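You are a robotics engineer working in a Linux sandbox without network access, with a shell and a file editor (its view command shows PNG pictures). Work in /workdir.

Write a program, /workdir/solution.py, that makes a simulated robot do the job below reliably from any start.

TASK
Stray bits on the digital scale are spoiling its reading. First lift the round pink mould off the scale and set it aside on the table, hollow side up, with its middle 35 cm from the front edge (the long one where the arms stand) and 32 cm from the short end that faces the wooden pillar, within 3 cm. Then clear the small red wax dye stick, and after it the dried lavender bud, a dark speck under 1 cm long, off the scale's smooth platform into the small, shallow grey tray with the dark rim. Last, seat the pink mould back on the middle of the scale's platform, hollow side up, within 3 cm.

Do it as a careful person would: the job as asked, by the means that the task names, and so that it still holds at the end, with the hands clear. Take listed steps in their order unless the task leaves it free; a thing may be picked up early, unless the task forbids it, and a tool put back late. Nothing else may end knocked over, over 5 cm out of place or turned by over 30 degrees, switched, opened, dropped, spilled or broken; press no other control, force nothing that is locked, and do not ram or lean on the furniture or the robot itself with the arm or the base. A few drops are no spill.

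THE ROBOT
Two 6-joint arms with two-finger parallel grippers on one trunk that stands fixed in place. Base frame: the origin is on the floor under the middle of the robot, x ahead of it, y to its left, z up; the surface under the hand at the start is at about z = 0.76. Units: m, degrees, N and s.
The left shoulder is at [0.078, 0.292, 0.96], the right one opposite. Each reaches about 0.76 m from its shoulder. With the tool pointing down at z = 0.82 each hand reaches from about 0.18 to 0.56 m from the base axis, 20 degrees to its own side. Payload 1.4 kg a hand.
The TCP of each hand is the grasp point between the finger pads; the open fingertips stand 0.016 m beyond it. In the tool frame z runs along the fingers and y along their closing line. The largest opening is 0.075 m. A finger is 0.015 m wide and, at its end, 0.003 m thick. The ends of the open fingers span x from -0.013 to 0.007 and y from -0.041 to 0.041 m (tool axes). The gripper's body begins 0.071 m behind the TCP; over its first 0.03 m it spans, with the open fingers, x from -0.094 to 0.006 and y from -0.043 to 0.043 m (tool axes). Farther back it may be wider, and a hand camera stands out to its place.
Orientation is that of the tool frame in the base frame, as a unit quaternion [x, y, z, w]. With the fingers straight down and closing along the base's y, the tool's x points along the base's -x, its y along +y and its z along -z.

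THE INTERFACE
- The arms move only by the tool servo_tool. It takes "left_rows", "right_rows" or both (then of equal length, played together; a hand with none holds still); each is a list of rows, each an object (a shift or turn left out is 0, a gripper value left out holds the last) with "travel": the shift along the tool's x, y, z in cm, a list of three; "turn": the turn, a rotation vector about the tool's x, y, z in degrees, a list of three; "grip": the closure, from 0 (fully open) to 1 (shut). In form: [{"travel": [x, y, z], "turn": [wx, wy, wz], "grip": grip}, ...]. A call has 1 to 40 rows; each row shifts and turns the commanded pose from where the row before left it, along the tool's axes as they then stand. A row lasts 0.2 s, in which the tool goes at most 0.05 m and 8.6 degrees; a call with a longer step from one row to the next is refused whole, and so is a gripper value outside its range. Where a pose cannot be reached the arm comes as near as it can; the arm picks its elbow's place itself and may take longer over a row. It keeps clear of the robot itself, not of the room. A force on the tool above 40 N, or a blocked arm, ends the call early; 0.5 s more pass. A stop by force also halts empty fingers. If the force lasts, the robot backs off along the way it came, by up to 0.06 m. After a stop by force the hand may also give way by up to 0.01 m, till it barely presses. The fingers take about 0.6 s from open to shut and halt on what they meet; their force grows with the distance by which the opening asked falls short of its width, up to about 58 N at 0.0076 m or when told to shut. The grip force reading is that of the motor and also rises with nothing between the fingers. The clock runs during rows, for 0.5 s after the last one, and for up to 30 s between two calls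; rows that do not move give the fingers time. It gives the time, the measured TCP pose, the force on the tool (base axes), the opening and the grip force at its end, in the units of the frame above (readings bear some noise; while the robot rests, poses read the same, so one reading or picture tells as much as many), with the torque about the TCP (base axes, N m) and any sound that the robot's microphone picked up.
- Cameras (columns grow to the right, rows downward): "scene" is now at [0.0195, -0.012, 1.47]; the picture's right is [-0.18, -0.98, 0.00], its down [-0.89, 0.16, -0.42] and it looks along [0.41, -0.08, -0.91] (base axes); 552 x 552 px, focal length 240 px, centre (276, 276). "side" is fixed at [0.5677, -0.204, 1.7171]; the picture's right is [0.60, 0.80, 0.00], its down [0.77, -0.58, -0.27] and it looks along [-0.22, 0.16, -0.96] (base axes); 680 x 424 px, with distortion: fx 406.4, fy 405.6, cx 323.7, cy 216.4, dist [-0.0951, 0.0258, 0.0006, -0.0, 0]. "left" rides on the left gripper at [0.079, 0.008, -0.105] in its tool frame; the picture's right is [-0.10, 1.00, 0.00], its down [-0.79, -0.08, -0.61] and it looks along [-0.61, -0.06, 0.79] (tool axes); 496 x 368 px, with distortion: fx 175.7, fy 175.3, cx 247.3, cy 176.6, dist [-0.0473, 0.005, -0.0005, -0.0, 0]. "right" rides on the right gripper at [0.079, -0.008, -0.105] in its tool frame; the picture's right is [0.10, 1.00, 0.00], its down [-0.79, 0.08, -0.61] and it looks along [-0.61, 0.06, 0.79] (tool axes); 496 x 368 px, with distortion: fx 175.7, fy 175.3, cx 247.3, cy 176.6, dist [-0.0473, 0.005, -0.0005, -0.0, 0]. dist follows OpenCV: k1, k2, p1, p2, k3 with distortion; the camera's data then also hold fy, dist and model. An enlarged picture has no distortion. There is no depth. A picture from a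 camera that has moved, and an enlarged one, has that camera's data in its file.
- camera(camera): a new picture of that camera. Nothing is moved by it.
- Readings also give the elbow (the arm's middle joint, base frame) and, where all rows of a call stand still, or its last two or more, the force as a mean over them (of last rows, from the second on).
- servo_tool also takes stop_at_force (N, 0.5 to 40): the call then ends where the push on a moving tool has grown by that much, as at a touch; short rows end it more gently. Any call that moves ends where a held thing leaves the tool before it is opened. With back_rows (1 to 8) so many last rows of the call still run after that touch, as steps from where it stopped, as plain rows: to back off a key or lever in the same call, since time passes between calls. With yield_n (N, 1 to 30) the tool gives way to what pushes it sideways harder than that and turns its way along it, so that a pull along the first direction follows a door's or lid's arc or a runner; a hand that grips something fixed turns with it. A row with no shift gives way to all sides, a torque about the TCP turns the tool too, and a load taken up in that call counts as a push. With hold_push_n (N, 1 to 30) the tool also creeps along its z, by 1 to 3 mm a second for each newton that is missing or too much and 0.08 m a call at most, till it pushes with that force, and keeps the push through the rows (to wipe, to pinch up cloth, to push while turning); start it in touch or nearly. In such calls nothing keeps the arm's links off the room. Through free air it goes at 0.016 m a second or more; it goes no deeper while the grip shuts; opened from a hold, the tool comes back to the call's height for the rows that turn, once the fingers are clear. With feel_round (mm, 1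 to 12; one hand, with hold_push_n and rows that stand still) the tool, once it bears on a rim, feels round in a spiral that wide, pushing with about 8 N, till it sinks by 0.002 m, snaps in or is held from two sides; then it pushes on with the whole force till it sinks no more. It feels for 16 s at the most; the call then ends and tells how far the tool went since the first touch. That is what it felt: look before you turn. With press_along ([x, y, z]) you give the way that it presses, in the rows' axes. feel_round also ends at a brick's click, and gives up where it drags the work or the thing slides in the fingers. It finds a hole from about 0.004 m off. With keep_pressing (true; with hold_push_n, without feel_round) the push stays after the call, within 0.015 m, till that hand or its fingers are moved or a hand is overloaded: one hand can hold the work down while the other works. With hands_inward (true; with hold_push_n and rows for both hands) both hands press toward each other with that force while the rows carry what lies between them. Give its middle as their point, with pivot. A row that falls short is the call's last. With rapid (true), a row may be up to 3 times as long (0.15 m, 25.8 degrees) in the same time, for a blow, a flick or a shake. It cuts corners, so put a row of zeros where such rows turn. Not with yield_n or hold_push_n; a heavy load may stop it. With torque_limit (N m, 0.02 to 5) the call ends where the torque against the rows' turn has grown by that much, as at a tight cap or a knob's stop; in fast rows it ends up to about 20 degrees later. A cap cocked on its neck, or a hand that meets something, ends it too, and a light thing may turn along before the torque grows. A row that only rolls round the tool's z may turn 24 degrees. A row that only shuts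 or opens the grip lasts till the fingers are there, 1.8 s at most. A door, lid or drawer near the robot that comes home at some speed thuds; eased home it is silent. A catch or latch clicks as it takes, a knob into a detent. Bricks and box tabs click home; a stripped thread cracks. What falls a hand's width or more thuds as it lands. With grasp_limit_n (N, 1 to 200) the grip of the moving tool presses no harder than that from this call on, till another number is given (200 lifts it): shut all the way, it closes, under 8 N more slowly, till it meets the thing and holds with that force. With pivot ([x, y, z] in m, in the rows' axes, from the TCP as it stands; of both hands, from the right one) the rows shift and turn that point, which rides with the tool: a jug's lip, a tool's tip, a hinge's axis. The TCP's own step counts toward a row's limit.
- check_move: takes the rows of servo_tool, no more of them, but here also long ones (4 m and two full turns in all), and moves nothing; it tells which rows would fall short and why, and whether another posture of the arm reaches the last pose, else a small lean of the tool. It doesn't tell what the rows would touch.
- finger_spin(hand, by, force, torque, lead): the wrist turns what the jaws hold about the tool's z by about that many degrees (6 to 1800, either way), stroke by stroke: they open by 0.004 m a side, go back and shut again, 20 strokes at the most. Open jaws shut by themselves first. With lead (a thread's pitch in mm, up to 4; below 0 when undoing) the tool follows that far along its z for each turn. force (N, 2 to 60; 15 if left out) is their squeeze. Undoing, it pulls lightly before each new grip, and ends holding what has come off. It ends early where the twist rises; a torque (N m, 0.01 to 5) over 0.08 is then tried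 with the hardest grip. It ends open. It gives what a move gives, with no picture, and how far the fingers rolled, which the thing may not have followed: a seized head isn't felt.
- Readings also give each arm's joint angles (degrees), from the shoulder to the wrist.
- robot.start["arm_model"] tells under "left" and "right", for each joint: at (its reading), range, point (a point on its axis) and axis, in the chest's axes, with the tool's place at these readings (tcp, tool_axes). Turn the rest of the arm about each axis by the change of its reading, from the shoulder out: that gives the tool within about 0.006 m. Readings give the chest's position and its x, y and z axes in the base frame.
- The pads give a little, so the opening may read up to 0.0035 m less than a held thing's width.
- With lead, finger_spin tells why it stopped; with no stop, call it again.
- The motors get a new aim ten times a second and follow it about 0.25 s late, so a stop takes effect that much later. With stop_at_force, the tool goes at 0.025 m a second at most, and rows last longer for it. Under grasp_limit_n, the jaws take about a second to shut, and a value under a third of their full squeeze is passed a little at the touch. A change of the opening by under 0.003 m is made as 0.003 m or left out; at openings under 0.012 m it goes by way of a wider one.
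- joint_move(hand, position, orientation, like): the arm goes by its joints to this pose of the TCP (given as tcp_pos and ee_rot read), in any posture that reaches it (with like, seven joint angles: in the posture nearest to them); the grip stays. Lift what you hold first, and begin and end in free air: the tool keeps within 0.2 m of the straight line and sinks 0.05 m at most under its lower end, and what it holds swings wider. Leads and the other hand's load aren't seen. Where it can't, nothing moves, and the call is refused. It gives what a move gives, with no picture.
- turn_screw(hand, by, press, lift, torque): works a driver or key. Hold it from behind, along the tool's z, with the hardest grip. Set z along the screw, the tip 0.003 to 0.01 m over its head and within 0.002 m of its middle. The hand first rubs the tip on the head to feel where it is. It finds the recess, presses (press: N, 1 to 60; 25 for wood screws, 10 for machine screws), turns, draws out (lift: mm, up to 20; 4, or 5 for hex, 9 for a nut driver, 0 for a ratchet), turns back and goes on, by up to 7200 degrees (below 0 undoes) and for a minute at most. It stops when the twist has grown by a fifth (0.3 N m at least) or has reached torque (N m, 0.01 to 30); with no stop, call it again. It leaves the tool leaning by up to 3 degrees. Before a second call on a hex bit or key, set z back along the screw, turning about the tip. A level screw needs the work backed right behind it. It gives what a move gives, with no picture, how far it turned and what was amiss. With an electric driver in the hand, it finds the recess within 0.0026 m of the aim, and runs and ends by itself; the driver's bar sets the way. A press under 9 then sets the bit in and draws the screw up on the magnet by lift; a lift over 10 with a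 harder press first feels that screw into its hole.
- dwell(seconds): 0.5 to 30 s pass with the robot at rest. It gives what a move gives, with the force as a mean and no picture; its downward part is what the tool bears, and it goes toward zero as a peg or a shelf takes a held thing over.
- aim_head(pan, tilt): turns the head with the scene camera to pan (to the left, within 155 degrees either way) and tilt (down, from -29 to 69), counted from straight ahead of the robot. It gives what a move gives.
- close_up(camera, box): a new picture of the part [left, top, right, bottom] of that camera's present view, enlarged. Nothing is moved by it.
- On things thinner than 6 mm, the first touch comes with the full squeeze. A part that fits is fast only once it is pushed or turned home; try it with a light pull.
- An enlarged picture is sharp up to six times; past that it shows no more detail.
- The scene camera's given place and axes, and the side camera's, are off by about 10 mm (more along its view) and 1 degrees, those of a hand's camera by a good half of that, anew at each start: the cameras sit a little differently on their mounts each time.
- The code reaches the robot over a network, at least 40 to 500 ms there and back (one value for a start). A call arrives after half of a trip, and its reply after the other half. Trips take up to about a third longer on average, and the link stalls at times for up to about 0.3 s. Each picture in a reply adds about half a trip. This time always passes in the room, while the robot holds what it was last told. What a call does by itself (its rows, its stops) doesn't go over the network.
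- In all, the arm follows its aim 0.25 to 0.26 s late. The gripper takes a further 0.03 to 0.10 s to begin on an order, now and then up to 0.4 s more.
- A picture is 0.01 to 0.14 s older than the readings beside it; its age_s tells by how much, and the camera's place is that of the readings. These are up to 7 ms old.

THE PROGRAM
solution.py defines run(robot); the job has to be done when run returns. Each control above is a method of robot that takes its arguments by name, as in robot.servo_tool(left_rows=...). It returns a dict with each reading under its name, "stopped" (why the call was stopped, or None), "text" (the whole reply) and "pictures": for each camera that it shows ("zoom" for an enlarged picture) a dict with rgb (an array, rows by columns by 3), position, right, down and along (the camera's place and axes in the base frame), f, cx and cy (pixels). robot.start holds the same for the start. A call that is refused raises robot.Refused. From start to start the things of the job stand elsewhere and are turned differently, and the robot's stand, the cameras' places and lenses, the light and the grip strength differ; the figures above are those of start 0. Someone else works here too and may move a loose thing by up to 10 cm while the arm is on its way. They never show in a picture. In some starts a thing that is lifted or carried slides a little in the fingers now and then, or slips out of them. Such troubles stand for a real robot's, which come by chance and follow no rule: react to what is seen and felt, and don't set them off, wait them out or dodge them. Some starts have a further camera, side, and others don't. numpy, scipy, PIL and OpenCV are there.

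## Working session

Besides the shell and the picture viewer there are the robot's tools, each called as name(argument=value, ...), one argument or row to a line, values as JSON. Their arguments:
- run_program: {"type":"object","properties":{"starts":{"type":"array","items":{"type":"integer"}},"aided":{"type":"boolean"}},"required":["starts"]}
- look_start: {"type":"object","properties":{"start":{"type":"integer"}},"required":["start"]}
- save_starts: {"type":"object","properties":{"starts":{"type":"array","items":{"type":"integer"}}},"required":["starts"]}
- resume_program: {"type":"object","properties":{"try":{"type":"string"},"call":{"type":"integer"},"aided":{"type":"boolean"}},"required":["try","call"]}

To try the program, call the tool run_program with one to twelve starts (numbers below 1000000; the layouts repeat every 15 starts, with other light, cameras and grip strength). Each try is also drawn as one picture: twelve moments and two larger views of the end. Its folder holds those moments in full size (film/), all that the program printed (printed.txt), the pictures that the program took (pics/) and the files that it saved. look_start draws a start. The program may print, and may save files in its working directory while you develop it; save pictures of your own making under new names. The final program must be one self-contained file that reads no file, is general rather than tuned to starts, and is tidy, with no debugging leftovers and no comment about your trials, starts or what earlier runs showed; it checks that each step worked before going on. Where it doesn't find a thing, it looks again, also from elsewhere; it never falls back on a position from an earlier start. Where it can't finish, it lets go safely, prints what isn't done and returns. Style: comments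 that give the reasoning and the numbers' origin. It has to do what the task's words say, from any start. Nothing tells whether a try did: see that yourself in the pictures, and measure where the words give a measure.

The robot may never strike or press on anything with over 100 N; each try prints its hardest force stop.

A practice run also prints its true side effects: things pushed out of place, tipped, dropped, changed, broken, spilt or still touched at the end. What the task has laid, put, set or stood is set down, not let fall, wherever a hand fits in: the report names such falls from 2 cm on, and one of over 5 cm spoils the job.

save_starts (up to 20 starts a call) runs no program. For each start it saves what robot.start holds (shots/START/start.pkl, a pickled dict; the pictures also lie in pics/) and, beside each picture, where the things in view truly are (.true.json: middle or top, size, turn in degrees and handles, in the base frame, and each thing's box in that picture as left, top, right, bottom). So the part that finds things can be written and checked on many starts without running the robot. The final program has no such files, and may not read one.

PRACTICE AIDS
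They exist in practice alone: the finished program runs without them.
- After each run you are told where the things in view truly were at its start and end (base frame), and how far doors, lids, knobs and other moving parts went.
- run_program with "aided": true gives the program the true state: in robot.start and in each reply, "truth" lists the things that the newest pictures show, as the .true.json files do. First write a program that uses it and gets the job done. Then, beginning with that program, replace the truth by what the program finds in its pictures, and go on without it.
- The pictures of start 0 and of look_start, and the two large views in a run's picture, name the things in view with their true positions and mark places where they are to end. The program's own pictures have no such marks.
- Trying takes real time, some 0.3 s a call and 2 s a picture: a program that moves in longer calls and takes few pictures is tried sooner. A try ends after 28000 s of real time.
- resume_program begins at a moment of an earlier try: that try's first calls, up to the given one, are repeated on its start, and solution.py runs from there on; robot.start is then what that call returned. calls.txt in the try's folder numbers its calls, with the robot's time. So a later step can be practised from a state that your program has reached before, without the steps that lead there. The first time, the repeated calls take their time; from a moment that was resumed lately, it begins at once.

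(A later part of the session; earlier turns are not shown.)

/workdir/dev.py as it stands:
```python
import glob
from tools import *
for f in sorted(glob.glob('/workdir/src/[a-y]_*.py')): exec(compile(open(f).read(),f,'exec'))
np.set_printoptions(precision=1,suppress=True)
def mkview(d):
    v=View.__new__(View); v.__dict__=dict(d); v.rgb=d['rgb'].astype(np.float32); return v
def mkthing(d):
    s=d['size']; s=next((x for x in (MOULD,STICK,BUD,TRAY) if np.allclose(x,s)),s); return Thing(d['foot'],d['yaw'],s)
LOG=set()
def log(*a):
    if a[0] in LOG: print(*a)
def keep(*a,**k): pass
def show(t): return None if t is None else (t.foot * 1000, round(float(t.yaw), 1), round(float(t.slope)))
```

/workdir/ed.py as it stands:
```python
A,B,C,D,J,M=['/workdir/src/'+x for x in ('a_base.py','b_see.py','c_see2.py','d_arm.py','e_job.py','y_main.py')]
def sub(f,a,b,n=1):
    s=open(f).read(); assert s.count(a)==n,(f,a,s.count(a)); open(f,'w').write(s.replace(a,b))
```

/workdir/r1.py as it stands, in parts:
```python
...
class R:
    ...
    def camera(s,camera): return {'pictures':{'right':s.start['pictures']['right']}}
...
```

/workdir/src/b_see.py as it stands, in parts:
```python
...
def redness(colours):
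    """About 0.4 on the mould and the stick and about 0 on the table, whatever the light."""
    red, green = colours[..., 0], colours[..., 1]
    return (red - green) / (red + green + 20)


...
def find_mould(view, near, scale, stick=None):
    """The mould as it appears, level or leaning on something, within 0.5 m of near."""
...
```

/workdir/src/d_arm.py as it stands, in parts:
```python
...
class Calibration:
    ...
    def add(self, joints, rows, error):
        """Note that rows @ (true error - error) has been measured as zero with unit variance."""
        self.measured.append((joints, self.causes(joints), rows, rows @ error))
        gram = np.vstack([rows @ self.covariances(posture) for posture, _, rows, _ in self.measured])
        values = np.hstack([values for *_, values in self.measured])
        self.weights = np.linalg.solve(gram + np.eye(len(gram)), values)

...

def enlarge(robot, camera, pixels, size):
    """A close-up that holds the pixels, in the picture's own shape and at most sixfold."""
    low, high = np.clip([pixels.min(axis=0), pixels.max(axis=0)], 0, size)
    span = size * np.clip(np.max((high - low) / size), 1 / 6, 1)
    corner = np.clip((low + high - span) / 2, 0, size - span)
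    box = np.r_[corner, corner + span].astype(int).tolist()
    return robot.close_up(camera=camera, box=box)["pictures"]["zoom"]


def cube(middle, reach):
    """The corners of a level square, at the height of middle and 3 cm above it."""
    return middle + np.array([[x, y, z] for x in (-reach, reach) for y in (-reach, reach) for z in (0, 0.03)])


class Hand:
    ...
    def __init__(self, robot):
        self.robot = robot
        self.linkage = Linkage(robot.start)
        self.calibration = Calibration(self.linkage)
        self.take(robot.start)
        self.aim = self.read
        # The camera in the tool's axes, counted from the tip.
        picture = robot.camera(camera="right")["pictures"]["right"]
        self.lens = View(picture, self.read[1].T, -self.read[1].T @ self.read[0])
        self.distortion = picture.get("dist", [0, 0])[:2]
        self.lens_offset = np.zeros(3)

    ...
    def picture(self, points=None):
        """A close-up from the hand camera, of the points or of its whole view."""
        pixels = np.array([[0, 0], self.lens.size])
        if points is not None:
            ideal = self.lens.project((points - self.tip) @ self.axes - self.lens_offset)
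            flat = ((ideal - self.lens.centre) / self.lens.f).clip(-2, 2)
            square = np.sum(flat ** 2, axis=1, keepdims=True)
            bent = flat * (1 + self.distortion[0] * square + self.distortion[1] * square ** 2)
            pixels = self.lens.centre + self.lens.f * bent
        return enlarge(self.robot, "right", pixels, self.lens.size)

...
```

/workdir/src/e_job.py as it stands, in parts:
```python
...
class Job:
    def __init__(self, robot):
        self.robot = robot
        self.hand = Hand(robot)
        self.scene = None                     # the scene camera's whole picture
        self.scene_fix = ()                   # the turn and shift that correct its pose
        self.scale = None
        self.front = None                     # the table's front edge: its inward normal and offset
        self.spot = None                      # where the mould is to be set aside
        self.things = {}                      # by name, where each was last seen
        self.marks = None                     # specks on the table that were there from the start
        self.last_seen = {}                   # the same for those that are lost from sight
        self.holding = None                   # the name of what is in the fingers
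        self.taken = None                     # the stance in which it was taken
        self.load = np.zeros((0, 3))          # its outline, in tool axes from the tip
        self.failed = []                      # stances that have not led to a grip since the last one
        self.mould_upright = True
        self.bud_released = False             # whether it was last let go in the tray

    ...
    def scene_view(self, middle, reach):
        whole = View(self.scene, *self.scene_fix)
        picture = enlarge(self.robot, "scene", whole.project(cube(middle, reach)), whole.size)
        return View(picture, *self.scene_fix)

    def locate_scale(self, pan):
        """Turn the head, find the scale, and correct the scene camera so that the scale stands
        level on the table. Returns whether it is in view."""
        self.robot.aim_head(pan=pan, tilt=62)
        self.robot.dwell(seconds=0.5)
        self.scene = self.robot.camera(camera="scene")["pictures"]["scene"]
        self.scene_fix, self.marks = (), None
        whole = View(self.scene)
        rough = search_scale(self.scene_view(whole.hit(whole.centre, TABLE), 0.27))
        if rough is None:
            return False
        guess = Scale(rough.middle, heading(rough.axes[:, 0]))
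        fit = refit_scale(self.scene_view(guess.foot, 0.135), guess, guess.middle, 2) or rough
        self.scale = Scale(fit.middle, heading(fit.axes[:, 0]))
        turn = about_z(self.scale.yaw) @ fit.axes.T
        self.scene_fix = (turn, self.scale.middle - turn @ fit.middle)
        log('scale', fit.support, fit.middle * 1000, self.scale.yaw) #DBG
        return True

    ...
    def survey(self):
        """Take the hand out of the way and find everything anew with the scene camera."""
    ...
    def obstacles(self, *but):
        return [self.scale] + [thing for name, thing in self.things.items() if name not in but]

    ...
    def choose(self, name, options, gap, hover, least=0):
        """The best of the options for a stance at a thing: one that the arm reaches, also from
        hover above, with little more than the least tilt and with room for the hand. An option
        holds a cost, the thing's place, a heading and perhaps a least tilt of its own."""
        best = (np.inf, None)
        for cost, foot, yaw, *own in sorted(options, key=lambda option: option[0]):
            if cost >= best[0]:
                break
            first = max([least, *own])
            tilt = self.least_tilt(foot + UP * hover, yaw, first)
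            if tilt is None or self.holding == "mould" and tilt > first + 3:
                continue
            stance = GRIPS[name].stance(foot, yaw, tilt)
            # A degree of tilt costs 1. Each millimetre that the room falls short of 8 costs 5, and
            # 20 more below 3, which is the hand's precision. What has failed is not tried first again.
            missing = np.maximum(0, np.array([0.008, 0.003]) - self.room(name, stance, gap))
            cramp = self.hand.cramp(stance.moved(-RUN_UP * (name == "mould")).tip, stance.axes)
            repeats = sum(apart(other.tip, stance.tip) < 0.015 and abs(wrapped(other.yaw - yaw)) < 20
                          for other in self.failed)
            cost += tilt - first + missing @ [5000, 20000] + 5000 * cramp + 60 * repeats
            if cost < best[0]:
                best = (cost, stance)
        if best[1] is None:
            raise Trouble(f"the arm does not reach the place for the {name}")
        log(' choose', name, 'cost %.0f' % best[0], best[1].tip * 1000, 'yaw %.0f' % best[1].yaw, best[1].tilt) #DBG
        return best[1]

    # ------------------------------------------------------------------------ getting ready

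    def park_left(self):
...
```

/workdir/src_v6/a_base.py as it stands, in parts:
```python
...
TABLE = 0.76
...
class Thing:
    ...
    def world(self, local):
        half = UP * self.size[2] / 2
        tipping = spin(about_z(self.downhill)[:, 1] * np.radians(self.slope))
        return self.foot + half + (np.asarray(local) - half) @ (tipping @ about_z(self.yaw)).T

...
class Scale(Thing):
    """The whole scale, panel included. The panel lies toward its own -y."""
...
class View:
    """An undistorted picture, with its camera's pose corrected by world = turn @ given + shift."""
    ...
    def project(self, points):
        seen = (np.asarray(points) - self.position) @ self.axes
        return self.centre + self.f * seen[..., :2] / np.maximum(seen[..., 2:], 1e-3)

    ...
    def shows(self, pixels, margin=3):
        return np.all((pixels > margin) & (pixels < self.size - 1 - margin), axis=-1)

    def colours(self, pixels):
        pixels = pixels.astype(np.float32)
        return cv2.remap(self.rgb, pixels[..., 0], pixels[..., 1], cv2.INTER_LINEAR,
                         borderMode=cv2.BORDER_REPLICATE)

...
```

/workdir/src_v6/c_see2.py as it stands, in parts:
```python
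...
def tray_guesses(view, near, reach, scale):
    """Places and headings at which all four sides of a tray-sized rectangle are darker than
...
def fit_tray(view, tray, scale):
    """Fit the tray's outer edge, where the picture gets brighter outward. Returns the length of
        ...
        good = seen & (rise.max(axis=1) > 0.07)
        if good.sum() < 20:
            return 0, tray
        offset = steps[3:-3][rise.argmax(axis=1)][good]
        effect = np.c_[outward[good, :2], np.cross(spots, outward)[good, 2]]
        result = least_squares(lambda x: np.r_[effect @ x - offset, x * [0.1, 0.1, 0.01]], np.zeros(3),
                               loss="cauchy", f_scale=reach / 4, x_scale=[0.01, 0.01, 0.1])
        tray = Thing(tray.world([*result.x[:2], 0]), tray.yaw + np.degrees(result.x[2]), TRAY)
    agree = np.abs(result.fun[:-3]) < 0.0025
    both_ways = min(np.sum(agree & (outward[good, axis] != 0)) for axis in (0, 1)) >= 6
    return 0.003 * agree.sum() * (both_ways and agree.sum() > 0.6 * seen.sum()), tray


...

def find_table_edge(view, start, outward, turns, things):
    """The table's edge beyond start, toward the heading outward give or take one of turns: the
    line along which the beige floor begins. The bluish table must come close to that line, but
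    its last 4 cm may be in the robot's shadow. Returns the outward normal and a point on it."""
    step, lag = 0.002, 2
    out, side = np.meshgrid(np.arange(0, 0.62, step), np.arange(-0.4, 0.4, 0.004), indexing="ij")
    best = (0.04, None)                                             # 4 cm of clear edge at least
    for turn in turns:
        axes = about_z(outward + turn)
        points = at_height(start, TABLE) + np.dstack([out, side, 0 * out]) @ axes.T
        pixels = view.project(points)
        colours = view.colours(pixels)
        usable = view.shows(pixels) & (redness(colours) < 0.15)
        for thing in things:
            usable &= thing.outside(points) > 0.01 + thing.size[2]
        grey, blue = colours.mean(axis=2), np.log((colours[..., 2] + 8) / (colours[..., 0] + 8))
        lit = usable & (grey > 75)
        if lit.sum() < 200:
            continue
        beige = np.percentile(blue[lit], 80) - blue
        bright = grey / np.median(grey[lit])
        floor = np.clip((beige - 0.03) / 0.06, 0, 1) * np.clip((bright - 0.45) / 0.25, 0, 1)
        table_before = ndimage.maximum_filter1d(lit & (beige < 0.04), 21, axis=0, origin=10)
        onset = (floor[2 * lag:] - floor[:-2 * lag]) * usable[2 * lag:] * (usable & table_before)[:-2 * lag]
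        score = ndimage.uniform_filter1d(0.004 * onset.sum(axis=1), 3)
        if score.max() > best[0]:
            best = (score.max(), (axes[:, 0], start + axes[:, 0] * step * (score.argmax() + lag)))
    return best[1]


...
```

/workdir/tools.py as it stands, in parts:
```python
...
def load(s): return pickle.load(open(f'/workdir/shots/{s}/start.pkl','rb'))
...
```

View /workdir/v/a.png

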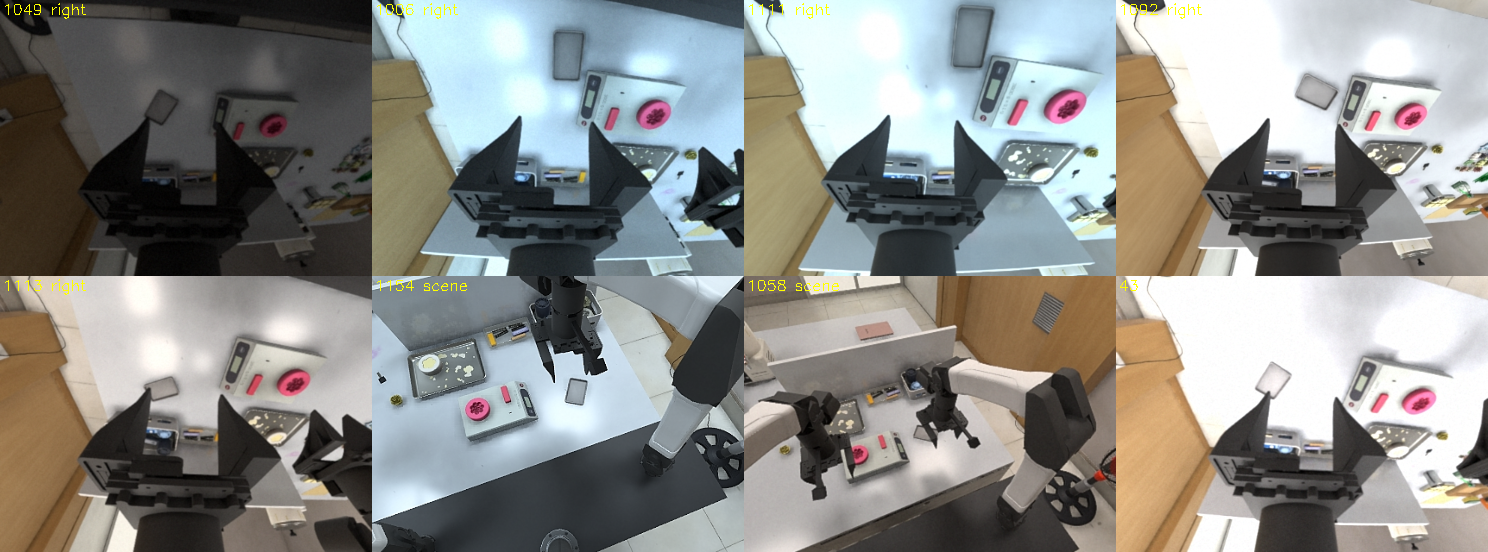

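```bash
cd /workdir && cat > g5.py <<'EOF'
from dev import *
import pickle,json
np.set_printoptions(precision=2,suppress=True,linewidth=200)
for c in ('scene','right'):
    T=[];E={}
    for st in range(1000,1160):
        s=pickle.load(open(f'shots/{st}/start.pkl','rb')); p=s['pictures'][c]
        v=View(p); pts=np.array([[x,y,TABLE] for x in np.arange(.27,.5,.01) for y in np.arange(-.35,.3,.01)])
        px=v.project(pts); ok=v.shows(px); col=v.colours(px[ok][None])[0]
        g=col.mean(1); col=col[(g>np.percentile(g,45))&(g<np.percentile(g,80))]
        T.append(np.log(np.median(col,0)+14))
        rgb=p['rgb'][::3,::3].reshape(-1,3).astype(float); L=np.log(rgb+14); g=L.mean(1); ch=L-g[:,None]
        un=rgb.max(1)<250
        E.setdefault('med',[]).append(np.median(g)+np.median(ch[un],0))
        E.setdefault('mean',[]).append(np.mean(g)+np.median(ch[un],0))
        b=un&(g>np.median(g[un]))
        E.setdefault('p60 upper',[]).append(np.percentile(g,60)+np.median(ch[b],0))
        E.setdefault('p75 upper',[]).append(np.percentile(g,75)+np.median(ch[b],0))
        b=un&(g<np.median(g[un]))
        E.setdefault('p25 lower',[]).append(np.percentile(g,25)+np.median(ch[b],0))
    T=np.array(T); M=np.array([[1/3,1/3,1/3],[-1,0,1],[-.5,1,-.5]])*100
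    def rep(n,X):
        X=X@M.T; X=X-np.median(X,0); print('  ',n,'sd',1.48*np.median(np.abs(X),0),'min',X.min(0),'max',X.max(0))
    print(c,np.exp(np.median(T,0))-14); rep('raw',T)
    for n,e in E.items(): e=np.array(e); rep(n+' '+str(np.exp(np.median(e,0))-14),T-e)
i=cv2.imread('runs/025_start51/pics/009_zoom.png')[...,::-1]
r=redness(i.astype(float)); lab,n=ndimage.label(r>.1)
for k in range(1,n+1):
    if (lab==k).sum()>800: print((lab==k).sum(),np.percentile(i[lab==k],[10,50,90],axis=0).tolist(),np.percentile(r[lab==k],[10,50,90]))
EOF
python g5.py
```

```text
scene [198.05 203.31 205.19]
   raw sd [7.08 3.99 0.83] min [-20.16 -11.1   -2.24] max [15.69 11.65  2.56]
   med [133.88 132.89 130.17] sd [4.32 2.16 0.46] min [-11.03  -4.53  -0.97] max [12.56  3.51  1.48]
   mean [119.34 118.2  114.72] sd [2.72 2.16 0.46] min [-10.76  -4.53  -0.97] max [6.87 3.51 1.48]
   p60 upper [154.62 154.71 150.01] sd [4.11 2.42 0.45] min [-8.44 -5.72 -0.91] max [13.64  3.38  1.24]
   p75 upper [181.91 179.99 174.65] sd [2.98 2.42 0.45] min [-7.01 -5.72 -0.91] max [7.11 3.38 1.24]
   p25 lower [77.79 76.41 75.04] sd [11.06  2.72  0.45] min [-29.03  -5.16  -0.87] max [20.65  4.67  1.4 ]
right [198.74 204.53 208.57]
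   raw sd [8.14 3.43 0.8 ] min [-87.97 -10.    -2.18] max [18.97 23.5   7.01]
   med [138.93 138.57 137.72] sd [8.11 1.33 0.29] min [-17.65  -6.24  -0.66] max [21.18  4.07  3.88]
   mean [121.61 121.8  121.79] sd [5.89 1.33 0.29] min [-9.64 -6.24 -0.66] max [17.77  4.07  3.88]
   p60 upper [165.94 169.3  173.87] sd [4.92 0.74 0.31] min [-9.29 -3.96 -0.88] max [18.77  4.85  3.36]
   p75 upper [196.88 200.95 205.65] sd [2.43 0.74 0.31] min [-5.37 -3.96 -0.88] max [6.   4.85 3.36]
   p25 lower [99.39 97.14 92.03] sd [7.76 1.57 0.37] min [-14.36 -10.54  -0.85] max [61.31  3.    4.05]
3354 [[226.0, 108.0, 131.0], [254.0, 156.0, 190.0], [255.0, 165.0, 198.0]] [0.2  0.23 0.35]
13831 [[159.0, 56.0, 83.0], [252.0, 140.0, 191.0], [255.0, 163.0, 224.0]] [0.21 0.25 0.49]
```

```bash
cd /workdir && cat > expo.py <<'EOF'
import numpy as np
def expose(rgb,gain):
    v=rgb/255.; lin=np.where(v<=.04045,v/12.92,((v+.055)/1.055)**2.4)*np.array(gain)
    v=np.where(lin<=.0031308,12.92*lin,1.055*np.maximum(lin,1e-9)**(1/2.4)-.055)
    return np.clip(np.round(255*v+np.random.randn(*v.shape)*.7),0,255).astype(np.uint8)
EOF
cat > g6.py <<'EOF'
from dev import *
from expo import expose
import pickle,json
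np.set_printoptions(precision=1,suppress=True,linewidth=200)
M=np.array([[1/3,1/3,1/3],[-1,0,1],[-.5,1,-.5]])*100
def est(rgb):
    rgb=rgb.reshape(-1,3).astype(float); L=np.log(rgb+14); g=L.mean(1); ch=L-g[:,None]; un=rgb.max(1)<250
    return {'med':np.percentile(g,75)+np.median(ch[un],0),'lit':np.percentile(g,75)+np.median(ch[un&(g>np.percentile(g,25))],0)}
for c in ('scene','right'):
    P=[pickle.load(open(f'shots/{st}/start.pkl','rb'))['pictures'][c]['rgb'][::3,::3] for st in range(1000,1160) if st!=1049]
    base=[est(p) for p in P]
    for n in base[0]: print(c,n,np.exp(np.median([b[n] for b in base],0))-14)
    for gain in ([.11]*3,[3]*3,[4]*3,[1.3,1,.75],[.75,1.05,1.25]):
        e=[est(expose(p,gain)) for p in P]
        for n in e[0]:
            X=np.array([a[n]-b[n]-np.log(gain)/2.4 for a,b in zip(e,base)])@M.T
            print('  ',gain,n,np.median(X,0),X.min(0),X.max(0))
EOF
python g6.py
```

```text
scene med [181.7 179.9 175.4]
scene lit [183.2 180.3 172.8]
   [0.11, 0.11, 0.11] med [0.  0.  0.1] [-0.3 -1.3 -0.1] [0.3 0.9 0.6]
   [0.11, 0.11, 0.11] lit [0.  0.5 0.1] [-0.2 -0.7 -0.2] [0.3 1.8 0.4]
   [3, 3, 3] med [-12.    0.1  -0.3] [-29.4  -2.6  -0.7] [0.  2.9 0.1]
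   [3, 3, 3] lit [-11.9  -2.4  -0.1] [-29.4  -5.7  -0.6] [0.  2.  0.5]
   [4, 4, 4] med [-24.    1.6  -0.5] [-41.4  -1.8  -0.9] [-2.6  4.4 -0.1]
   [4, 4, 4] lit [-23.9  -2.2  -0.3] [-41.5  -4.7  -0.7] [-2.5  3.1  0.5]
   [1.3, 1, 0.75] med [ 0.  -0.3  0.1] [-0.1 -1.5 -0.1] [0.1 0.2 0.2]
   [1.3, 1, 0.75] lit [ 0.  -0.2  0. ] [-0.1 -1.9 -0.2] [0.2 0.1 0.2]
   [0.75, 1.05, 1.25] med [ 0.  -0.5  0.1] [-0.1 -2.  -0.1] [0.2 0.  0.3]
   [0.75, 1.05, 1.25] lit [ 0.  -0.3  0. ] [-0.1 -2.2 -0.1] [0.2 0.1 0.2]
right med [200.2 201.6 201.6]
right lit [198.2 201.6 203.1]
   [0.11, 0.11, 0.11] med [0.1 0.6 0.1] [-0.3 -3.4 -0.2] [0.3 2.5 1. ]
   [0.11, 0.11, 0.11] lit [ 0.1 -0.3  0.2] [-0.4 -4.4 -0.4] [0.5 3.4 1.1]
   [3, 3, 3] med [-22.7  -4.6   0.2] [-40.5  -8.   -0.4] [-6.5 -0.3  0.7]
   [3, 3, 3] lit [-22.8  -9.6   0.6] [-40.3 -50.   -0.7] [-6.4 -1.4  5.5]
   [4, 4, 4] med [-34.8  -3.1  -0.1] [-52.5  -7.5  -0.5] [-18.5   0.8   0.6]
   [4, 4, 4] lit [-35.   -7.5   0.2] [-52.2 -52.   -0.8] [-18.2   0.9   5.6]
   [1.3, 1, 0.75] med [ 0.  -0.1  0.1] [-1.9 -2.9 -0. ] [0.2 1.3 0.5]
   [1.3, 1, 0.75] lit [ 0.  -0.2  0.1] [-1.9 -5.5 -0.1] [0.2 2.8 0.6]
   [0.75, 1.05, 1.25] med [ 0.1 -0.8  0.1] [-3.2 -3.5 -0. ] [0.2 0.4 0.4]
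   [0.75, 1.05, 1.25] lit [ 0.  -1.3  0.2] [-3.2 -6.5 -0. ] [0.3 0.4 0.7]
```

```bash
cd /workdir && cat > e2.py <<'EOF'
from ed import *
sub(D,'''def enlarge(robot, camera, pixels, size):
    """A close-up that holds the pixels, in the picture's own shape and at most sixfold."""
    low, high = np.clip([pixels.min(axis=0), pixels.max(axis=0)], 0, size)
    span = size * np.clip(np.max((high - low) / size), 1 / 6, 1)
    corner = np.clip((low + high - span) / 2, 0, size - span)
    box = np.r_[corner, corner + span].astype(int).tolist()
    return robot.close_up(camera=camera, box=box)["pictures"]["zoom"]


''','')
s=open(A).read()
s=s.rstrip('\n')+'''


class Camera:
    """Gives pictures in which the table is a light grey of about 200, whatever the exposure and
    the colour cast. Both are judged from the view at the start: most of it is grey, and level is
    the brightness that three quarters of it stay under if the exposure is right."""

    def __init__(self, robot, name, level):
        self.robot, self.name = robot, name
        self.refresh()
        rgb = self.whole["rgb"].reshape(-1, 3)
        # In sRGB, a gain of light is a factor on the values plus 14.
        logs = np.log(rgb + 14.0)
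        grey, clipped = logs.mean(axis=1), rgb.max(axis=1) >= 250
        cast = np.median((logs - grey[:, None])[~clipped], axis=0)
        self.gain = (level + 14) / np.exp(np.percentile(grey, 75) + cast)
        self.washed_out = clipped.mean()

    def refresh(self):
        self.whole = self.robot.camera(camera=self.name)["pictures"][self.name]

    def develop(self, rgb):
        """Where red alone is clipped, the thing is redder than it shows."""
        rgb = rgb.astype(np.float32)
        red, green = rgb[..., 0], rgb[..., 1]
        red += 0.6 * np.maximum(red - green, 0) * np.clip((red - 235) / 20, 0, 1)
        return np.maximum((rgb + 14) * self.gain - 14, 0)

    def enlarge(self, pixels):
        """A close-up that holds the pixels, in the picture's own shape and at most sixfold."""
        size = np.array(self.whole["rgb"].shape[1::-1])
        low, high = np.clip([pixels.min(axis=0), pixels.max(axis=0)], 0, size)
        span = size * np.clip(np.max((high - low) / size), 1 / 6, 1)
        corner = np.clip((low + high - span) / 2, 0, size - span)
        box = np.r_[corner, corner + span].astype(int).tolist()
        picture = self.robot.close_up(camera=self.name, box=box)["pictures"]["zoom"]
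        return {**picture, "rgb": self.develop(picture["rgb"])}
'''
open(A,'w').write(s)
sub(D,'''        # The camera in the tool's axes, counted from the tip.
        picture = robot.camera(camera="right")["pictures"]["right"]
        self.lens = View(picture, self.read[1].T, -self.read[1].T @ self.read[0])
        self.distortion = picture.get("dist", [0, 0])[:2]
''','''        self.camera = Camera(robot, "right", 201)
        # The camera in the tool's axes, counted from the tip.
        self.lens = View(self.camera.whole, self.read[1].T, -self.read[1].T @ self.read[0])
        self.distortion = self.camera.whole.get("dist", [0, 0])[:2]
''')
sub(D,'return enlarge(self.robot, "right", pixels, self.lens.size)','return self.camera.enlarge(pixels)')
sub(J,'''        self.scene = None                     # the scene camera's whole picture
''','''        self.scene = Camera(robot, "scene", 179)
''')
sub(J,'''        whole = View(self.scene, *self.scene_fix)
        picture = enlarge(self.robot, "scene", whole.project(cube(middle, reach)), whole.size)
        return View(picture, *self.scene_fix)
''','''        whole = View(self.scene.whole, *self.scene_fix)
        return View(self.scene.enlarge(whole.project(cube(middle, reach))), *self.scene_fix)
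''')
sub(J,'''        self.scene = self.robot.camera(camera="scene")["pictures"]["scene"]
        self.scene_fix, self.marks = (), None
        whole = View(self.scene)
''','''        self.scene.refresh()
        self.scene_fix, self.marks = (), None
        whole = View(self.scene.whole)
''')
sub(C,'''    best = (0.04, None)                                             # 4 cm of clear edge at least
''','''    best = (least, None)
''')
sub(C,'def find_table_edge(view, start, outward, turns, things):','def find_table_edge(view, start, outward, turns, things, least):')
sub(C,'''    its last 4 cm may be in the robot's shadow. Returns the outward normal and a point on it."""''','''    its last 4 cm may be in the robot's shadow. Returns the outward normal and a point on it, if
    the picture shows at least that length of clear edge."""''')
sub(C,'''    return best[1]


def find_fingertips''','''    log('edge', best[0], best[1]) #DBG
    return best[1]


def find_fingertips''')
EOF
python e2.py; cat dbg.py | head -40; cat drop.py | head -30
```

```text
import pickle as _pk
np.set_printoptions(precision=1, suppress=True, linewidth=200)
_LOG = open('log.txt', 'w')
def log(*a): print(*a, file=_LOG, flush=True)
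def logmove(h, n):
    r = h.reply
    log('   t%.0f n%d tip' % (r['clock'], n), h.tip * 1000, 'yaw %.0f tilt %.1f roll %.1f' % (heading(np.cross(h.axes[:, 1], UP)), np.degrees(np.arcsin(-h.axes[2, 0])), np.degrees(np.arcsin(h.axes[2, 1]))), 'lag', (h.read[0] - h.aim[0]) * 1000, 'el %.0f' % h.joints[2], 'Fz', r['right_wrist_force'][2], 'gap %.1f' % (1000 * h.gap), r['right_finger_force'], r['stopped'] or '', *[l[:300] for l in r['text'].splitlines() if not l.startswith(('clock','left_','right_','right joints','chest','head','truth'))])
_KEPT = []
def keep(name, view, **more):
    d = dict(view.__dict__); d['rgb'] = np.uint8(np.round(view.rgb)); _KEPT.append((name, d, {k: (v.__dict__ if hasattr(v, '__dict__') else v) for k, v in more.items()}))
    _pk.dump(_KEPT[-1], open('k%03d_%s.pkl' % (len(_KEPT), name), 'wb'))
def show(t): return None if t is None else (t.foot * 1000, round(float(t.yaw), 1), *(['SLOPE %.0f' % t.slope] if t.slope else []), *(['EDGE'] if 0.015 < t.size[2] < 0.021 else []))
LOG=set()

# ---- practice harness: open the fingers in mid-carry
import os
_rng = np.random.default_rng(int.from_bytes(os.urandom(4), 'little'))
DROPS = {}
_travel = Job.travel
def _travel2(self, stance):
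    name = self.holding
    todo = DROPS.get(name)
    if todo and apart(self.hand.tip, stance.tip) > 0.08:
        what = todo.pop(0)
        if what is not None:
            hand = self.hand
            def go2(poses, pace):
                del hand.go
                poses = list(poses)
                mids = np.array([tip + axes @ self.load.mean(axis=0) for tip, axes in poses])
                if what[0] == 'edge':
                    d = _rng.uniform(*what[1:]) / 1000; k = int(np.argmin(np.abs(self.scale.off_platform(mids) - d)))
                elif what[0] == 'tray':
                    d = _rng.uniform(*what[1:]) / 1000; k = int(np.argmin(np.abs(self.things['tray'].outside(mids) - d)))
                else:
                    k = int(_rng.uniform(*what) * len(poses))
                rows = []
                for i, pose in enumerate(poses[:k + 3]):
                    following = hand.as_read(*pose)[0]
                    new = rows_between(hand.aim, following, pace); hand.aim = following
                    if i == k: new[-1]['grip'] = float(max(0, 1 - (hand.gap + 0.014) / FULL_GAP))
                    rows += new
                log('DROP    ', name, 'at', (mids[k] - self.scale.middle) * 1000, 'off %.0f' % (1000 * self.scale.off_platform(mids[k])))
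```

```bash
cd /workdir && sed -i "s/d\['rgb'\] = np.uint8(np.round(view.rgb))/d['rgb'] = np.uint8(np.round(view.rgb).clip(0, 255))/" dbg.py && cat > g7.py <<'EOF'
from dev import *
import dev,pickle,json,sys,os
from expo import expose
from multiprocessing import Pool
def load(f,gain):
    j=json.load(open(f[:-4]+'.json')); d={k:(np.array(v) if isinstance(v,list) else v) for k,v in j.items()}
    d['rgb']=cv2.imread(f)[...,::-1].copy()
    if gain is not None: d['rgb']=expose(d['rgb'],gain)
    return d
class Fake:
    def __init__(s,run,gain):
        s.sc=sorted(glob.glob(run+'/pics/*_scene.png')); s.z=sorted(glob.glob(run+'/pics/*_zoom.png'))[:4]; s.gain=gain
        s.sc=[s.sc[0],s.sc[-1]]
    def aim_head(s,**k): pass
    def dwell(s,**k): pass
    def camera(s,camera): return {'pictures':{camera:load(s.sc.pop(0),s.gain)}}
    def close_up(s,**k): return {'pictures':{'zoom':load(s.z.pop(0) if len(s.z)>1 else s.z[0],s.gain)}}
def truth(st):
    t=json.load(open(f'shots/{st%15}/pics/000_side.true.json')) if os.path.exists(f'shots/{st%15}/pics/000_side.true.json') else None
    return t
def first(a):
    run,gain=a; r=Fake(run,gain); j=Job.__new__(Job)
    j.robot=r; j.scene=Camera(r,'scene',179); j.things={}; j.last_seen={}; j.park=lambda:None; j.scale=None
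    got=[]; dev.log=lambda *a: got.append(a)
    if not j.locate_scale(0): return None
    wide=j.survey()
    end=find_table_edge(wide,j.scale.middle,-90,range(-15,16),j.obstacles(),0.0)
    out={n:(t.foot-j.scale.middle)[:2]*1000 for n,t in j.things.items()}
    out['end']=np.array([got[-1][1],(end[1]-j.scale.middle)[1]])*1000 if end else np.zeros(2)
    out['sup']=[g[1] for g in got if g[0]=='scale'][0]; out['wash']=j.scene.washed_out; out['up']=j.mould_upright if 'mould' in out else None; out['yaw']=j.scale.yaw
    return out
if __name__=='__main__':
    runs=sorted(glob.glob('runs/02[34]_start*')); cv2.setNumThreads(1)
    G={'1':None,'dark':.11,'1.5':1.5,'2':2,'3':3,'4':4,'warm':[1.3,1,.75],'cool':[.75,1.05,1.25]}
    with Pool(8) as p:
        base=p.map(first,[(r,None) for r in runs])
        for n in sys.argv[1:] or G:
            res=p.map(first,[(r,G[n]) for r in runs]) if n!='1' else base
            ok=[o for o in res if o]
            print(n,'scale',len(ok),'sup',np.percentile([o['sup'] for o in ok],[0,50]),'yaw',np.percentile([o['yaw'] for o in ok],[0,100]),'wash',np.percentile([100*o['wash'] for o in ok],[0,50,100]),'notup',sum(o['up']==False for o in ok))
            for k in ('tray','mould','stick','bud'):
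                e=[np.linalg.norm(o[k]-b[k]) for o,b in zip(res,base) if o and k in o and k in b]
                print('   ',k,sum(k in o for o in ok),'worst',np.sort(e)[::-1][:5])
            print('    end',' '.join('%.0f:%.0f'%(o['end'][0],o['end'][1]+508) for o in sorted(ok,key=lambda o:o['end'][0])))
EOF
time python g7.py 2>&1 | grep -v Warn
```

```text
Still running in the background as job /tmp/bash_jobs.1000/64126b17290a (pid 9462).
```

```bash
cd /tmp/bash_jobs.1000/64126b17290a; cat stdout stderr; nproc
```

```text
1 scale 24 sup [ 98. 144.] yaw [-1.2  1.4] wash [ 0.   2.4 50. ] notup 0
    tray 24 worst [0. 0. 0. 0. 0.]
    mould 24 worst [0. 0. 0. 0. 0.]
    stick 24 worst [0. 0. 0. 0. 0.]
    bud 24 worst [0. 0. 0. 0. 0.]
    end 80:462 368:-2 370:-2 371:-2 371:-2 373:-2 373:-2 374:0 374:-4 375:0 379:-2 383:-2 383:-2 383:-2 384:-2 384:-2 385:-2 387:-2 389:0 391:-2 391:-2 392:-2 393:-2 396:-2
dark scale 24 sup [105.  143.5] yaw [-1.2  1.4] wash [0. 0. 0.] notup 0
    tray 24 worst [1.4 0.3 0.3 0.2 0.2]
    mould 23 worst [0.4 0.3 0.3 0.3 0.3]
    stick 23 worst [0.3 0.2 0.2 0.1 0.1]
    bud 24 worst [0.1 0.1 0.1 0.1 0.1]
    end 81:462 365:-2 370:-2 371:-2 372:-2 373:-2 374:-4 375:-2 375:-2 376:0 379:-2 379:-2 382:-2 383:-2 383:-2 384:-2 384:-2 387:-2 387:0 387:-2 391:-2 392:-2 393:-2 398:-2
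1.5 scale 24 sup [ 86. 144.] yaw [-1.2  1.4] wash [ 4.1 13.4 64.5] notup 0
    tray 24 worst [95.   0.8  0.7  0.6  0.5]
    mould 23 worst [0.8 0.8 0.7 0.6 0.6]
    stick 23 worst [0.8 0.7 0.6 0.6 0.4]
    bud 24 worst [0.3 0.2 0.2 0.2 0.2]
    end 79:450 95:0 96:0 106:9 107:0 108:-2 119:-2 119:-2 150:-2 163:0 177:-2 182:-2 182:-4 200:-2 270:-4 312:-4 360:-2 363:-2 363:-2 373:0 374:-2 381:-2 391:-2 396:0
2 scale 24 sup [ 79. 141.] yaw [-1.3  1.4] wash [14.7 25.5 71.1] notup 0
    tray 18 worst [444.9  93.9   4.4   3.1   2.5]
    mould 23 worst [0.6 0.5 0.4 0.4 0.4]
    stick 23 worst [3.4 3.2 3.1 2.7 0.6]
    bud 24 worst [0.8 0.6 0.5 0.5 0.4]
    end 58:464 64:444 67:474 70:464 70:-18 72:504 74:494 78:482 82:419 84:494 86:13 87:-16 98:-4 104:11 108:-6 109:8 120:0 123:-2 165:0 243:-2 257:-4 276:-2 287:-2 348:-4
3 scale 23 sup [84. 95.] yaw [-1.2  1.3] wash [40.1 47.8 56.2] notup 1
    tray 10 worst [444.4 372.4 315.8 290.3 258.1]
    mould 20 worst [5.2 2.4 0.5 0.5 0.4]
    stick 23 worst [3.5 2.8 2.8 2.4 2.4]
    bud 23 worst [1.9 1.2 0.8 0.8 0.7]
    end 58:480 65:460 66:478 67:464 69:462 69:488 71:464 71:470 71:468 72:464 73:464 74:464 74:464 74:472 76:454 76:458 78:474 84:-6 86:504 89:462 97:-6 143:-4 167:-4
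4 scale 23 sup [78. 87.] yaw [-1.1  1.4] wash [53.1 60.  65.6] notup 2
    tray 4 worst [494.8 324.4 312.6 285.1]
    mould 7 worst [19.2  5.6  3.   2.7  0.5]
    stick 17 worst [2.7 2.1 2.  2.  1.8]
    bud 23 worst [2.5 2.  1.9 1.6 1.5]
    end 64:486 64:498 67:450 69:504 71:468 71:460 72:464 72:456 72:468 72:482 73:464 74:468 75:488 75:476 75:472 75:446 76:472 77:466 78:462 81:456 83:-2 91:462 100:504
warm scale 24 sup [108. 144.] yaw [-1.2  1.4] wash [ 0.5  5.2 60.6] notup 0
    tray 24 worst [1.3 0.7 0.5 0.3 0.3]
    mould 24 worst [19.1  0.7  0.7  0.6  0.6]
    stick 24 worst [0.5 0.5 0.4 0.4 0.3]
    bud 24 worst [0.1 0.1 0.1 0.1 0. ]
    end 136:0 144:504 149:0 232:0 273:-2 309:0 310:0 327:-2 332:0 333:-2 338:0 339:0 343:0 350:-2 352:0 352:-2 353:-2 368:-2 372:-2 375:-4 383:0 383:-2 387:-2 399:-2
cool scale 24 sup [ 94. 144.] yaw [-1.2  1.4] wash [ 0.4  5.6 45.8] notup 0
    tray 24 worst [1.5 0.7 0.3 0.2 0.2]
    mould 23 worst [0.5 0.3 0.3 0.3 0.3]
    stick 23 worst [0.5 0.2 0.1 0.1 0.1]
    bud 24 worst [0.2 0.1 0.1 0.1 0.1]
    end 99:19 110:496 202:-2 290:0 309:-2 315:0 357:-2 368:-2 370:-2 372:-2 373:-4 373:0 373:-2 374:-2 375:0 380:-2 380:-2 381:-2 382:-2 383:-2 388:0 394:-2 394:-2 396:-2

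real	10m26.013s
user	19m14.324s
sys	0m18.330s
2
```

```bash
cd /workdir && cat > g8.py <<'EOF'
from g7 import *
import g7
ims=[]
W=[]
for run,gain in (('024_start51',None),('023_start30',3),('023_start33',4),('024_start46',4),('024_start49',3),('024_start53',2),('023_start37',3),('023_start39',4)):
    r=Fake('runs/'+run,gain); j=Job.__new__(Job)
    j.robot=r; j.scene=Camera(r,'scene',179); j.things={}; j.last_seen={}; j.park=lambda:None; j.scale=None
    j.locate_scale(0); wide=j.survey(); W.append((run,gain,wide,j.scale))
pickle.dump([(a,b,w.__dict__,s.middle,s.yaw) for a,b,w,s in W],open('W.pkl','wb'))
EOF
cat > g9.py <<'EOF'
from dev import *
import dev,pickle
dev.LOG.add('mouldfit')
ims=[]
for run,gain,d,mid,yaw in pickle.load(open('W.pkl','rb')):
    v=mkview(d); scale=Scale(mid,yaw); print(run,gain)
    m=find_mould(v,mid,scale)
    middle=scale.world([0.02,-0.13,0])
    gs=tray_guesses(v,middle,.3,scale)
    print('  tray',[(np.round((t.foot-mid)[:2]*1000).astype(int).tolist(),round(l*1000)) for l,t in [fit_tray(v,g,scale) for g in gs]][:5])
    i=np.uint8(v.rgb.clip(0,255))[...,::-1][30:400,20:470]; ims.append(cv2.resize(i,(375,308),interpolation=cv2.INTER_AREA))
cv2.imwrite('v/a.png',np.vstack([np.hstack(ims[:4]),np.hstack(ims[4:])]))
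EOF
python g8.py; python g9.py
```

```text
024_start51 None
mouldfit [343.9 151.4 792.3] slope 0 mis 0.60 off 8.7 shade 0.68 True
mouldfit [340.2 149.2 800.6] slope 5 mis 0.53 off 3.2 shade 0.68 True
mouldfit [340.1 149.2 800.7] slope 5 mis 0.52 off 3.2 shade 0.68 True
mouldfit [340.5 149.1 802.6] slope 63 mis 0.66 off 15.8 shade 0.95 True
mouldfit [347.3 153.1 785. ] slope 19 mis 1.02 off 12.2 shade 0.73 True
  tray [([30, -301], 0), ([25, -295], 0), ([25, -295], 0), ([25, -295], 0), ([29, -291], 0)]
023_start30 3
mouldfit [395.3 156.8 794.8] slope 0 mis 0.96 off 6.2 shade 0.73 True
mouldfit [388.8 153.8 807.1] slope 6 mis 0.77 off 2.9 shade 0.73 True
mouldfit [389.  153.8 806.8] slope 6 mis 0.76 off 2.7 shade 0.73 True
mouldfit [386.9 152.9 812.9] slope 70 mis 0.70 off 12.7 shade 0.94 True
mouldfit [389.  153.8 806.9] slope 6 mis 0.76 off 2.7 shade 0.73 True
  tray [([14, -254], 0), ([8, -248], 0), ([11, -244], 0), ([8, -248], 0), ([316, -460], 0)]
023_start33 4
mouldfit [358.7 170.3 765.9] slope 0 mis 0.67 off 2.9 shade 0.87 True
mouldfit [371.1 181.3 735.1] slope 28 mis 0.40 off 38.7 shade 0.93 True
mouldfit [360.5 171.2 763. ] slope 12 mis 0.24 off 3.4 shade 0.91 True
mouldfit [352.7 165.8 781.4] slope 57 mis 0.26 off 1.5 shade 1.00 True
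mouldfit [368.9 178.8 743.1] slope 31 mis 0.30 off 32.0 shade 0.94 True
  tray [([103, -300], 0), ([103, -300], 0), ([103, -300], 0), ([103, -300], 0), ([313, -454], 0)]
024_start46 4
  tray [([-96, -175], 0), ([-96, -175], 0), ([309, -368], 0), ([-90, -175], 0), ([309, -368], 0)]
024_start49 3
  tray [([-99, -275], 0), ([-99, -275], 0), ([-97, -284], 159), ([-99, -275], 0), ([-102, -280], 162)]
024_start53 2
mouldfit [436.6  57.3 797.9] slope 0 mis 0.75 off 3.1 shade 0.67 True
mouldfit [431.7  56.4 805.7] slope 3 mis 0.63 off 2.8 shade 0.68 True
mouldfit [431.7  56.4 805.6] slope 3 mis 0.65 off 2.8 shade 0.68 True
mouldfit [428.7  56.6 811.7] slope 71 mis 0.81 off 13.9 shade 0.97 True
mouldfit [431.7  56.3 805.7] slope 3 mis 0.61 off 2.9 shade 0.68 True
  tray [([27, -232], 0), ([24, -235], 0), ([27, -232], 0), ([24, -235], 0), ([24, -235], 0)]
023_start37 3
mouldfit [402.8 107.6 792.9] slope 0 mis 0.92 off 8.1 shade 0.67 True
mouldfit [396.3 105.3 804.9] slope 6 mis 0.71 off 0.9 shade 0.68 True
mouldfit [396.3 105.3 804.9] slope 6 mis 0.70 off 0.9 shade 0.68 True
mouldfit [396.9 105.8 806.1] slope 68 mis 0.81 off 18.7 shade 0.94 True
mouldfit [409.4 109.7 780.8] slope 21 mis 1.35 off 7.4 shade 0.73 True
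  tray [([59, -343], 0), ([59, -344], 0), ([54, -345], 0), ([55, -340], 0), ([59, -341], 0)]
023_start39 4
  tray [([5, -339], 0), ([5, -339], 0), ([5, -339], 0), ([5, -339], 0), ([5, -339], 0)]
```

View /workdir/v/a.png

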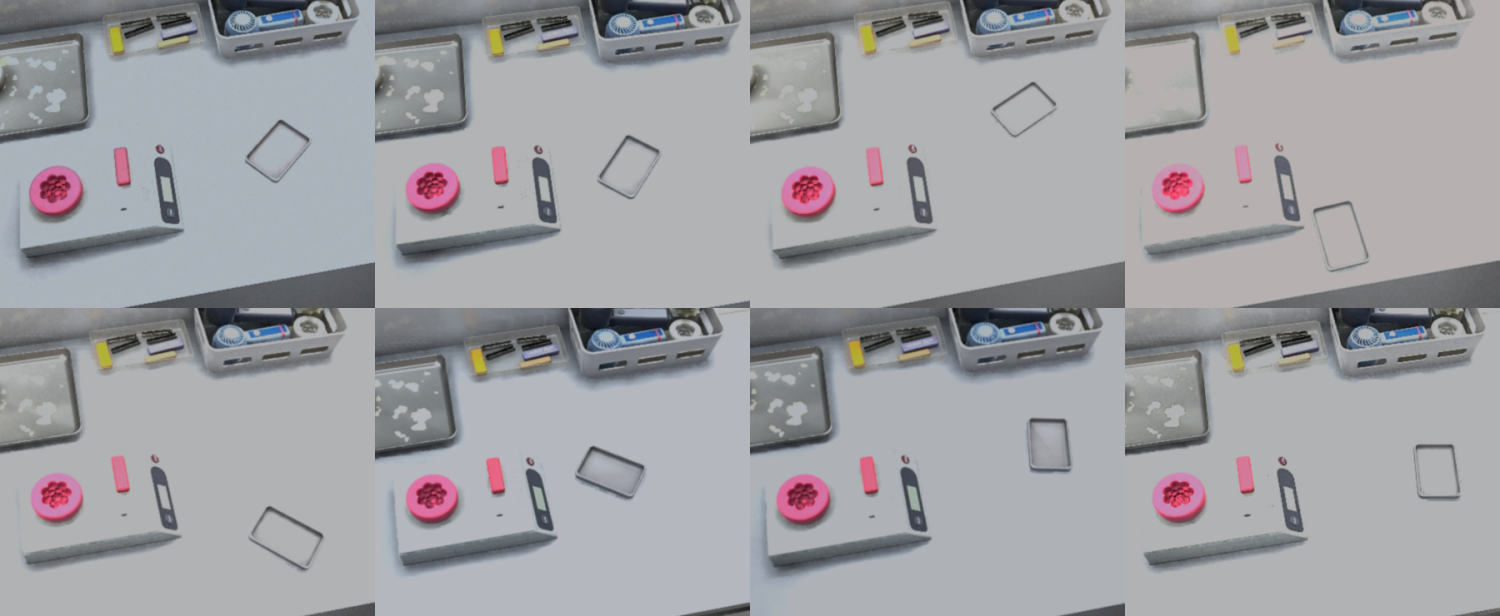

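```bash
cd /workdir && cat > e3.py <<'EOF'
from ed import *
sub(C,'''    agree = np.abs(result.fun[:-3]) < 0.0025
''','''    log('trayfit', seen.sum(), good.sum(), [np.median(result.fun[:len(offset)][(outward[good] @ w) > 0.5]) * 1000 for w in ([1, 0, 0], [-1, 0, 0], [0, 1, 0], [0, -1, 0])] * np.ones(4), result.x * 1000) if 'trayfit' in LOG else 0 #DBG
    agree = np.abs(result.fun[:-3]) < 0.0025
''')
EOF
python e3.py; cat > g10.py <<'EOF'
from dev import *
import dev,pickle
dev.LOG.add('trayfit')
for run,gain,d,mid,yaw in pickle.load(open('W.pkl','rb')):
    v=mkview(d); scale=Scale(mid,yaw); print(run,gain,end=' ')
    gs=tray_guesses(v,scale.world([0.02,-0.13,0]),.3,scale)
    l,t=fit_tray(v,gs[0],scale); print('     ',round(l*1000),(t.foot-mid)[:2]*1000,round(t.yaw))
EOF
python g10.py 2>&1 | grep -v -i warn
```

```text
  return _methods._mean(a, axis=axis, dtype=dtype,
  ret = ret.dtype.type(ret / rcount)
024_start51 None trayfit 88 75 [4.3 0.2 0.2 4.3] [ 0.3 -0.3 -2.6]
      0 [  30.  -300.7] -50
023_start30 3 trayfit 88 69 [nan 0.1 0.3 4.2] [ 0.4 -0.2 -0.1]
      0 [  13.7 -253.5] -41
023_start33 4 trayfit 88 47 [0.1 4.4 0.1 3.6] [-0.4 -0.4  1. ]
      0 [ 102.9 -300.2] -63
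024_start46 4 trayfit 82 59 [ 0.4  4.1  nan -0. ] [-0.1  0.  -0.8]
      0 [ -96.2 -175.4] 4
024_start49 3 trayfit 88 70 [4.  0.4 4.2 0.1] [0.  0.3 5.3]
      0 [ -98.6 -275.2] 48
024_start53 2 trayfit 88 88 [4.4 0.4 3.5 0.4] [0.5 0.4 5.2]
      0 [  26.6 -231.6] 53
023_start37 3 trayfit 88 88 [4.3 0.5 2.3 2.7] [0.3 0.3 7.7]
      0 [  59.3 -343.4] -7
023_start39 4 trayfit 88 57 [0.2 4.3 nan 0. ] [-0.3  0.4  0.4]
      0 [   5.2 -339. ] -10
```

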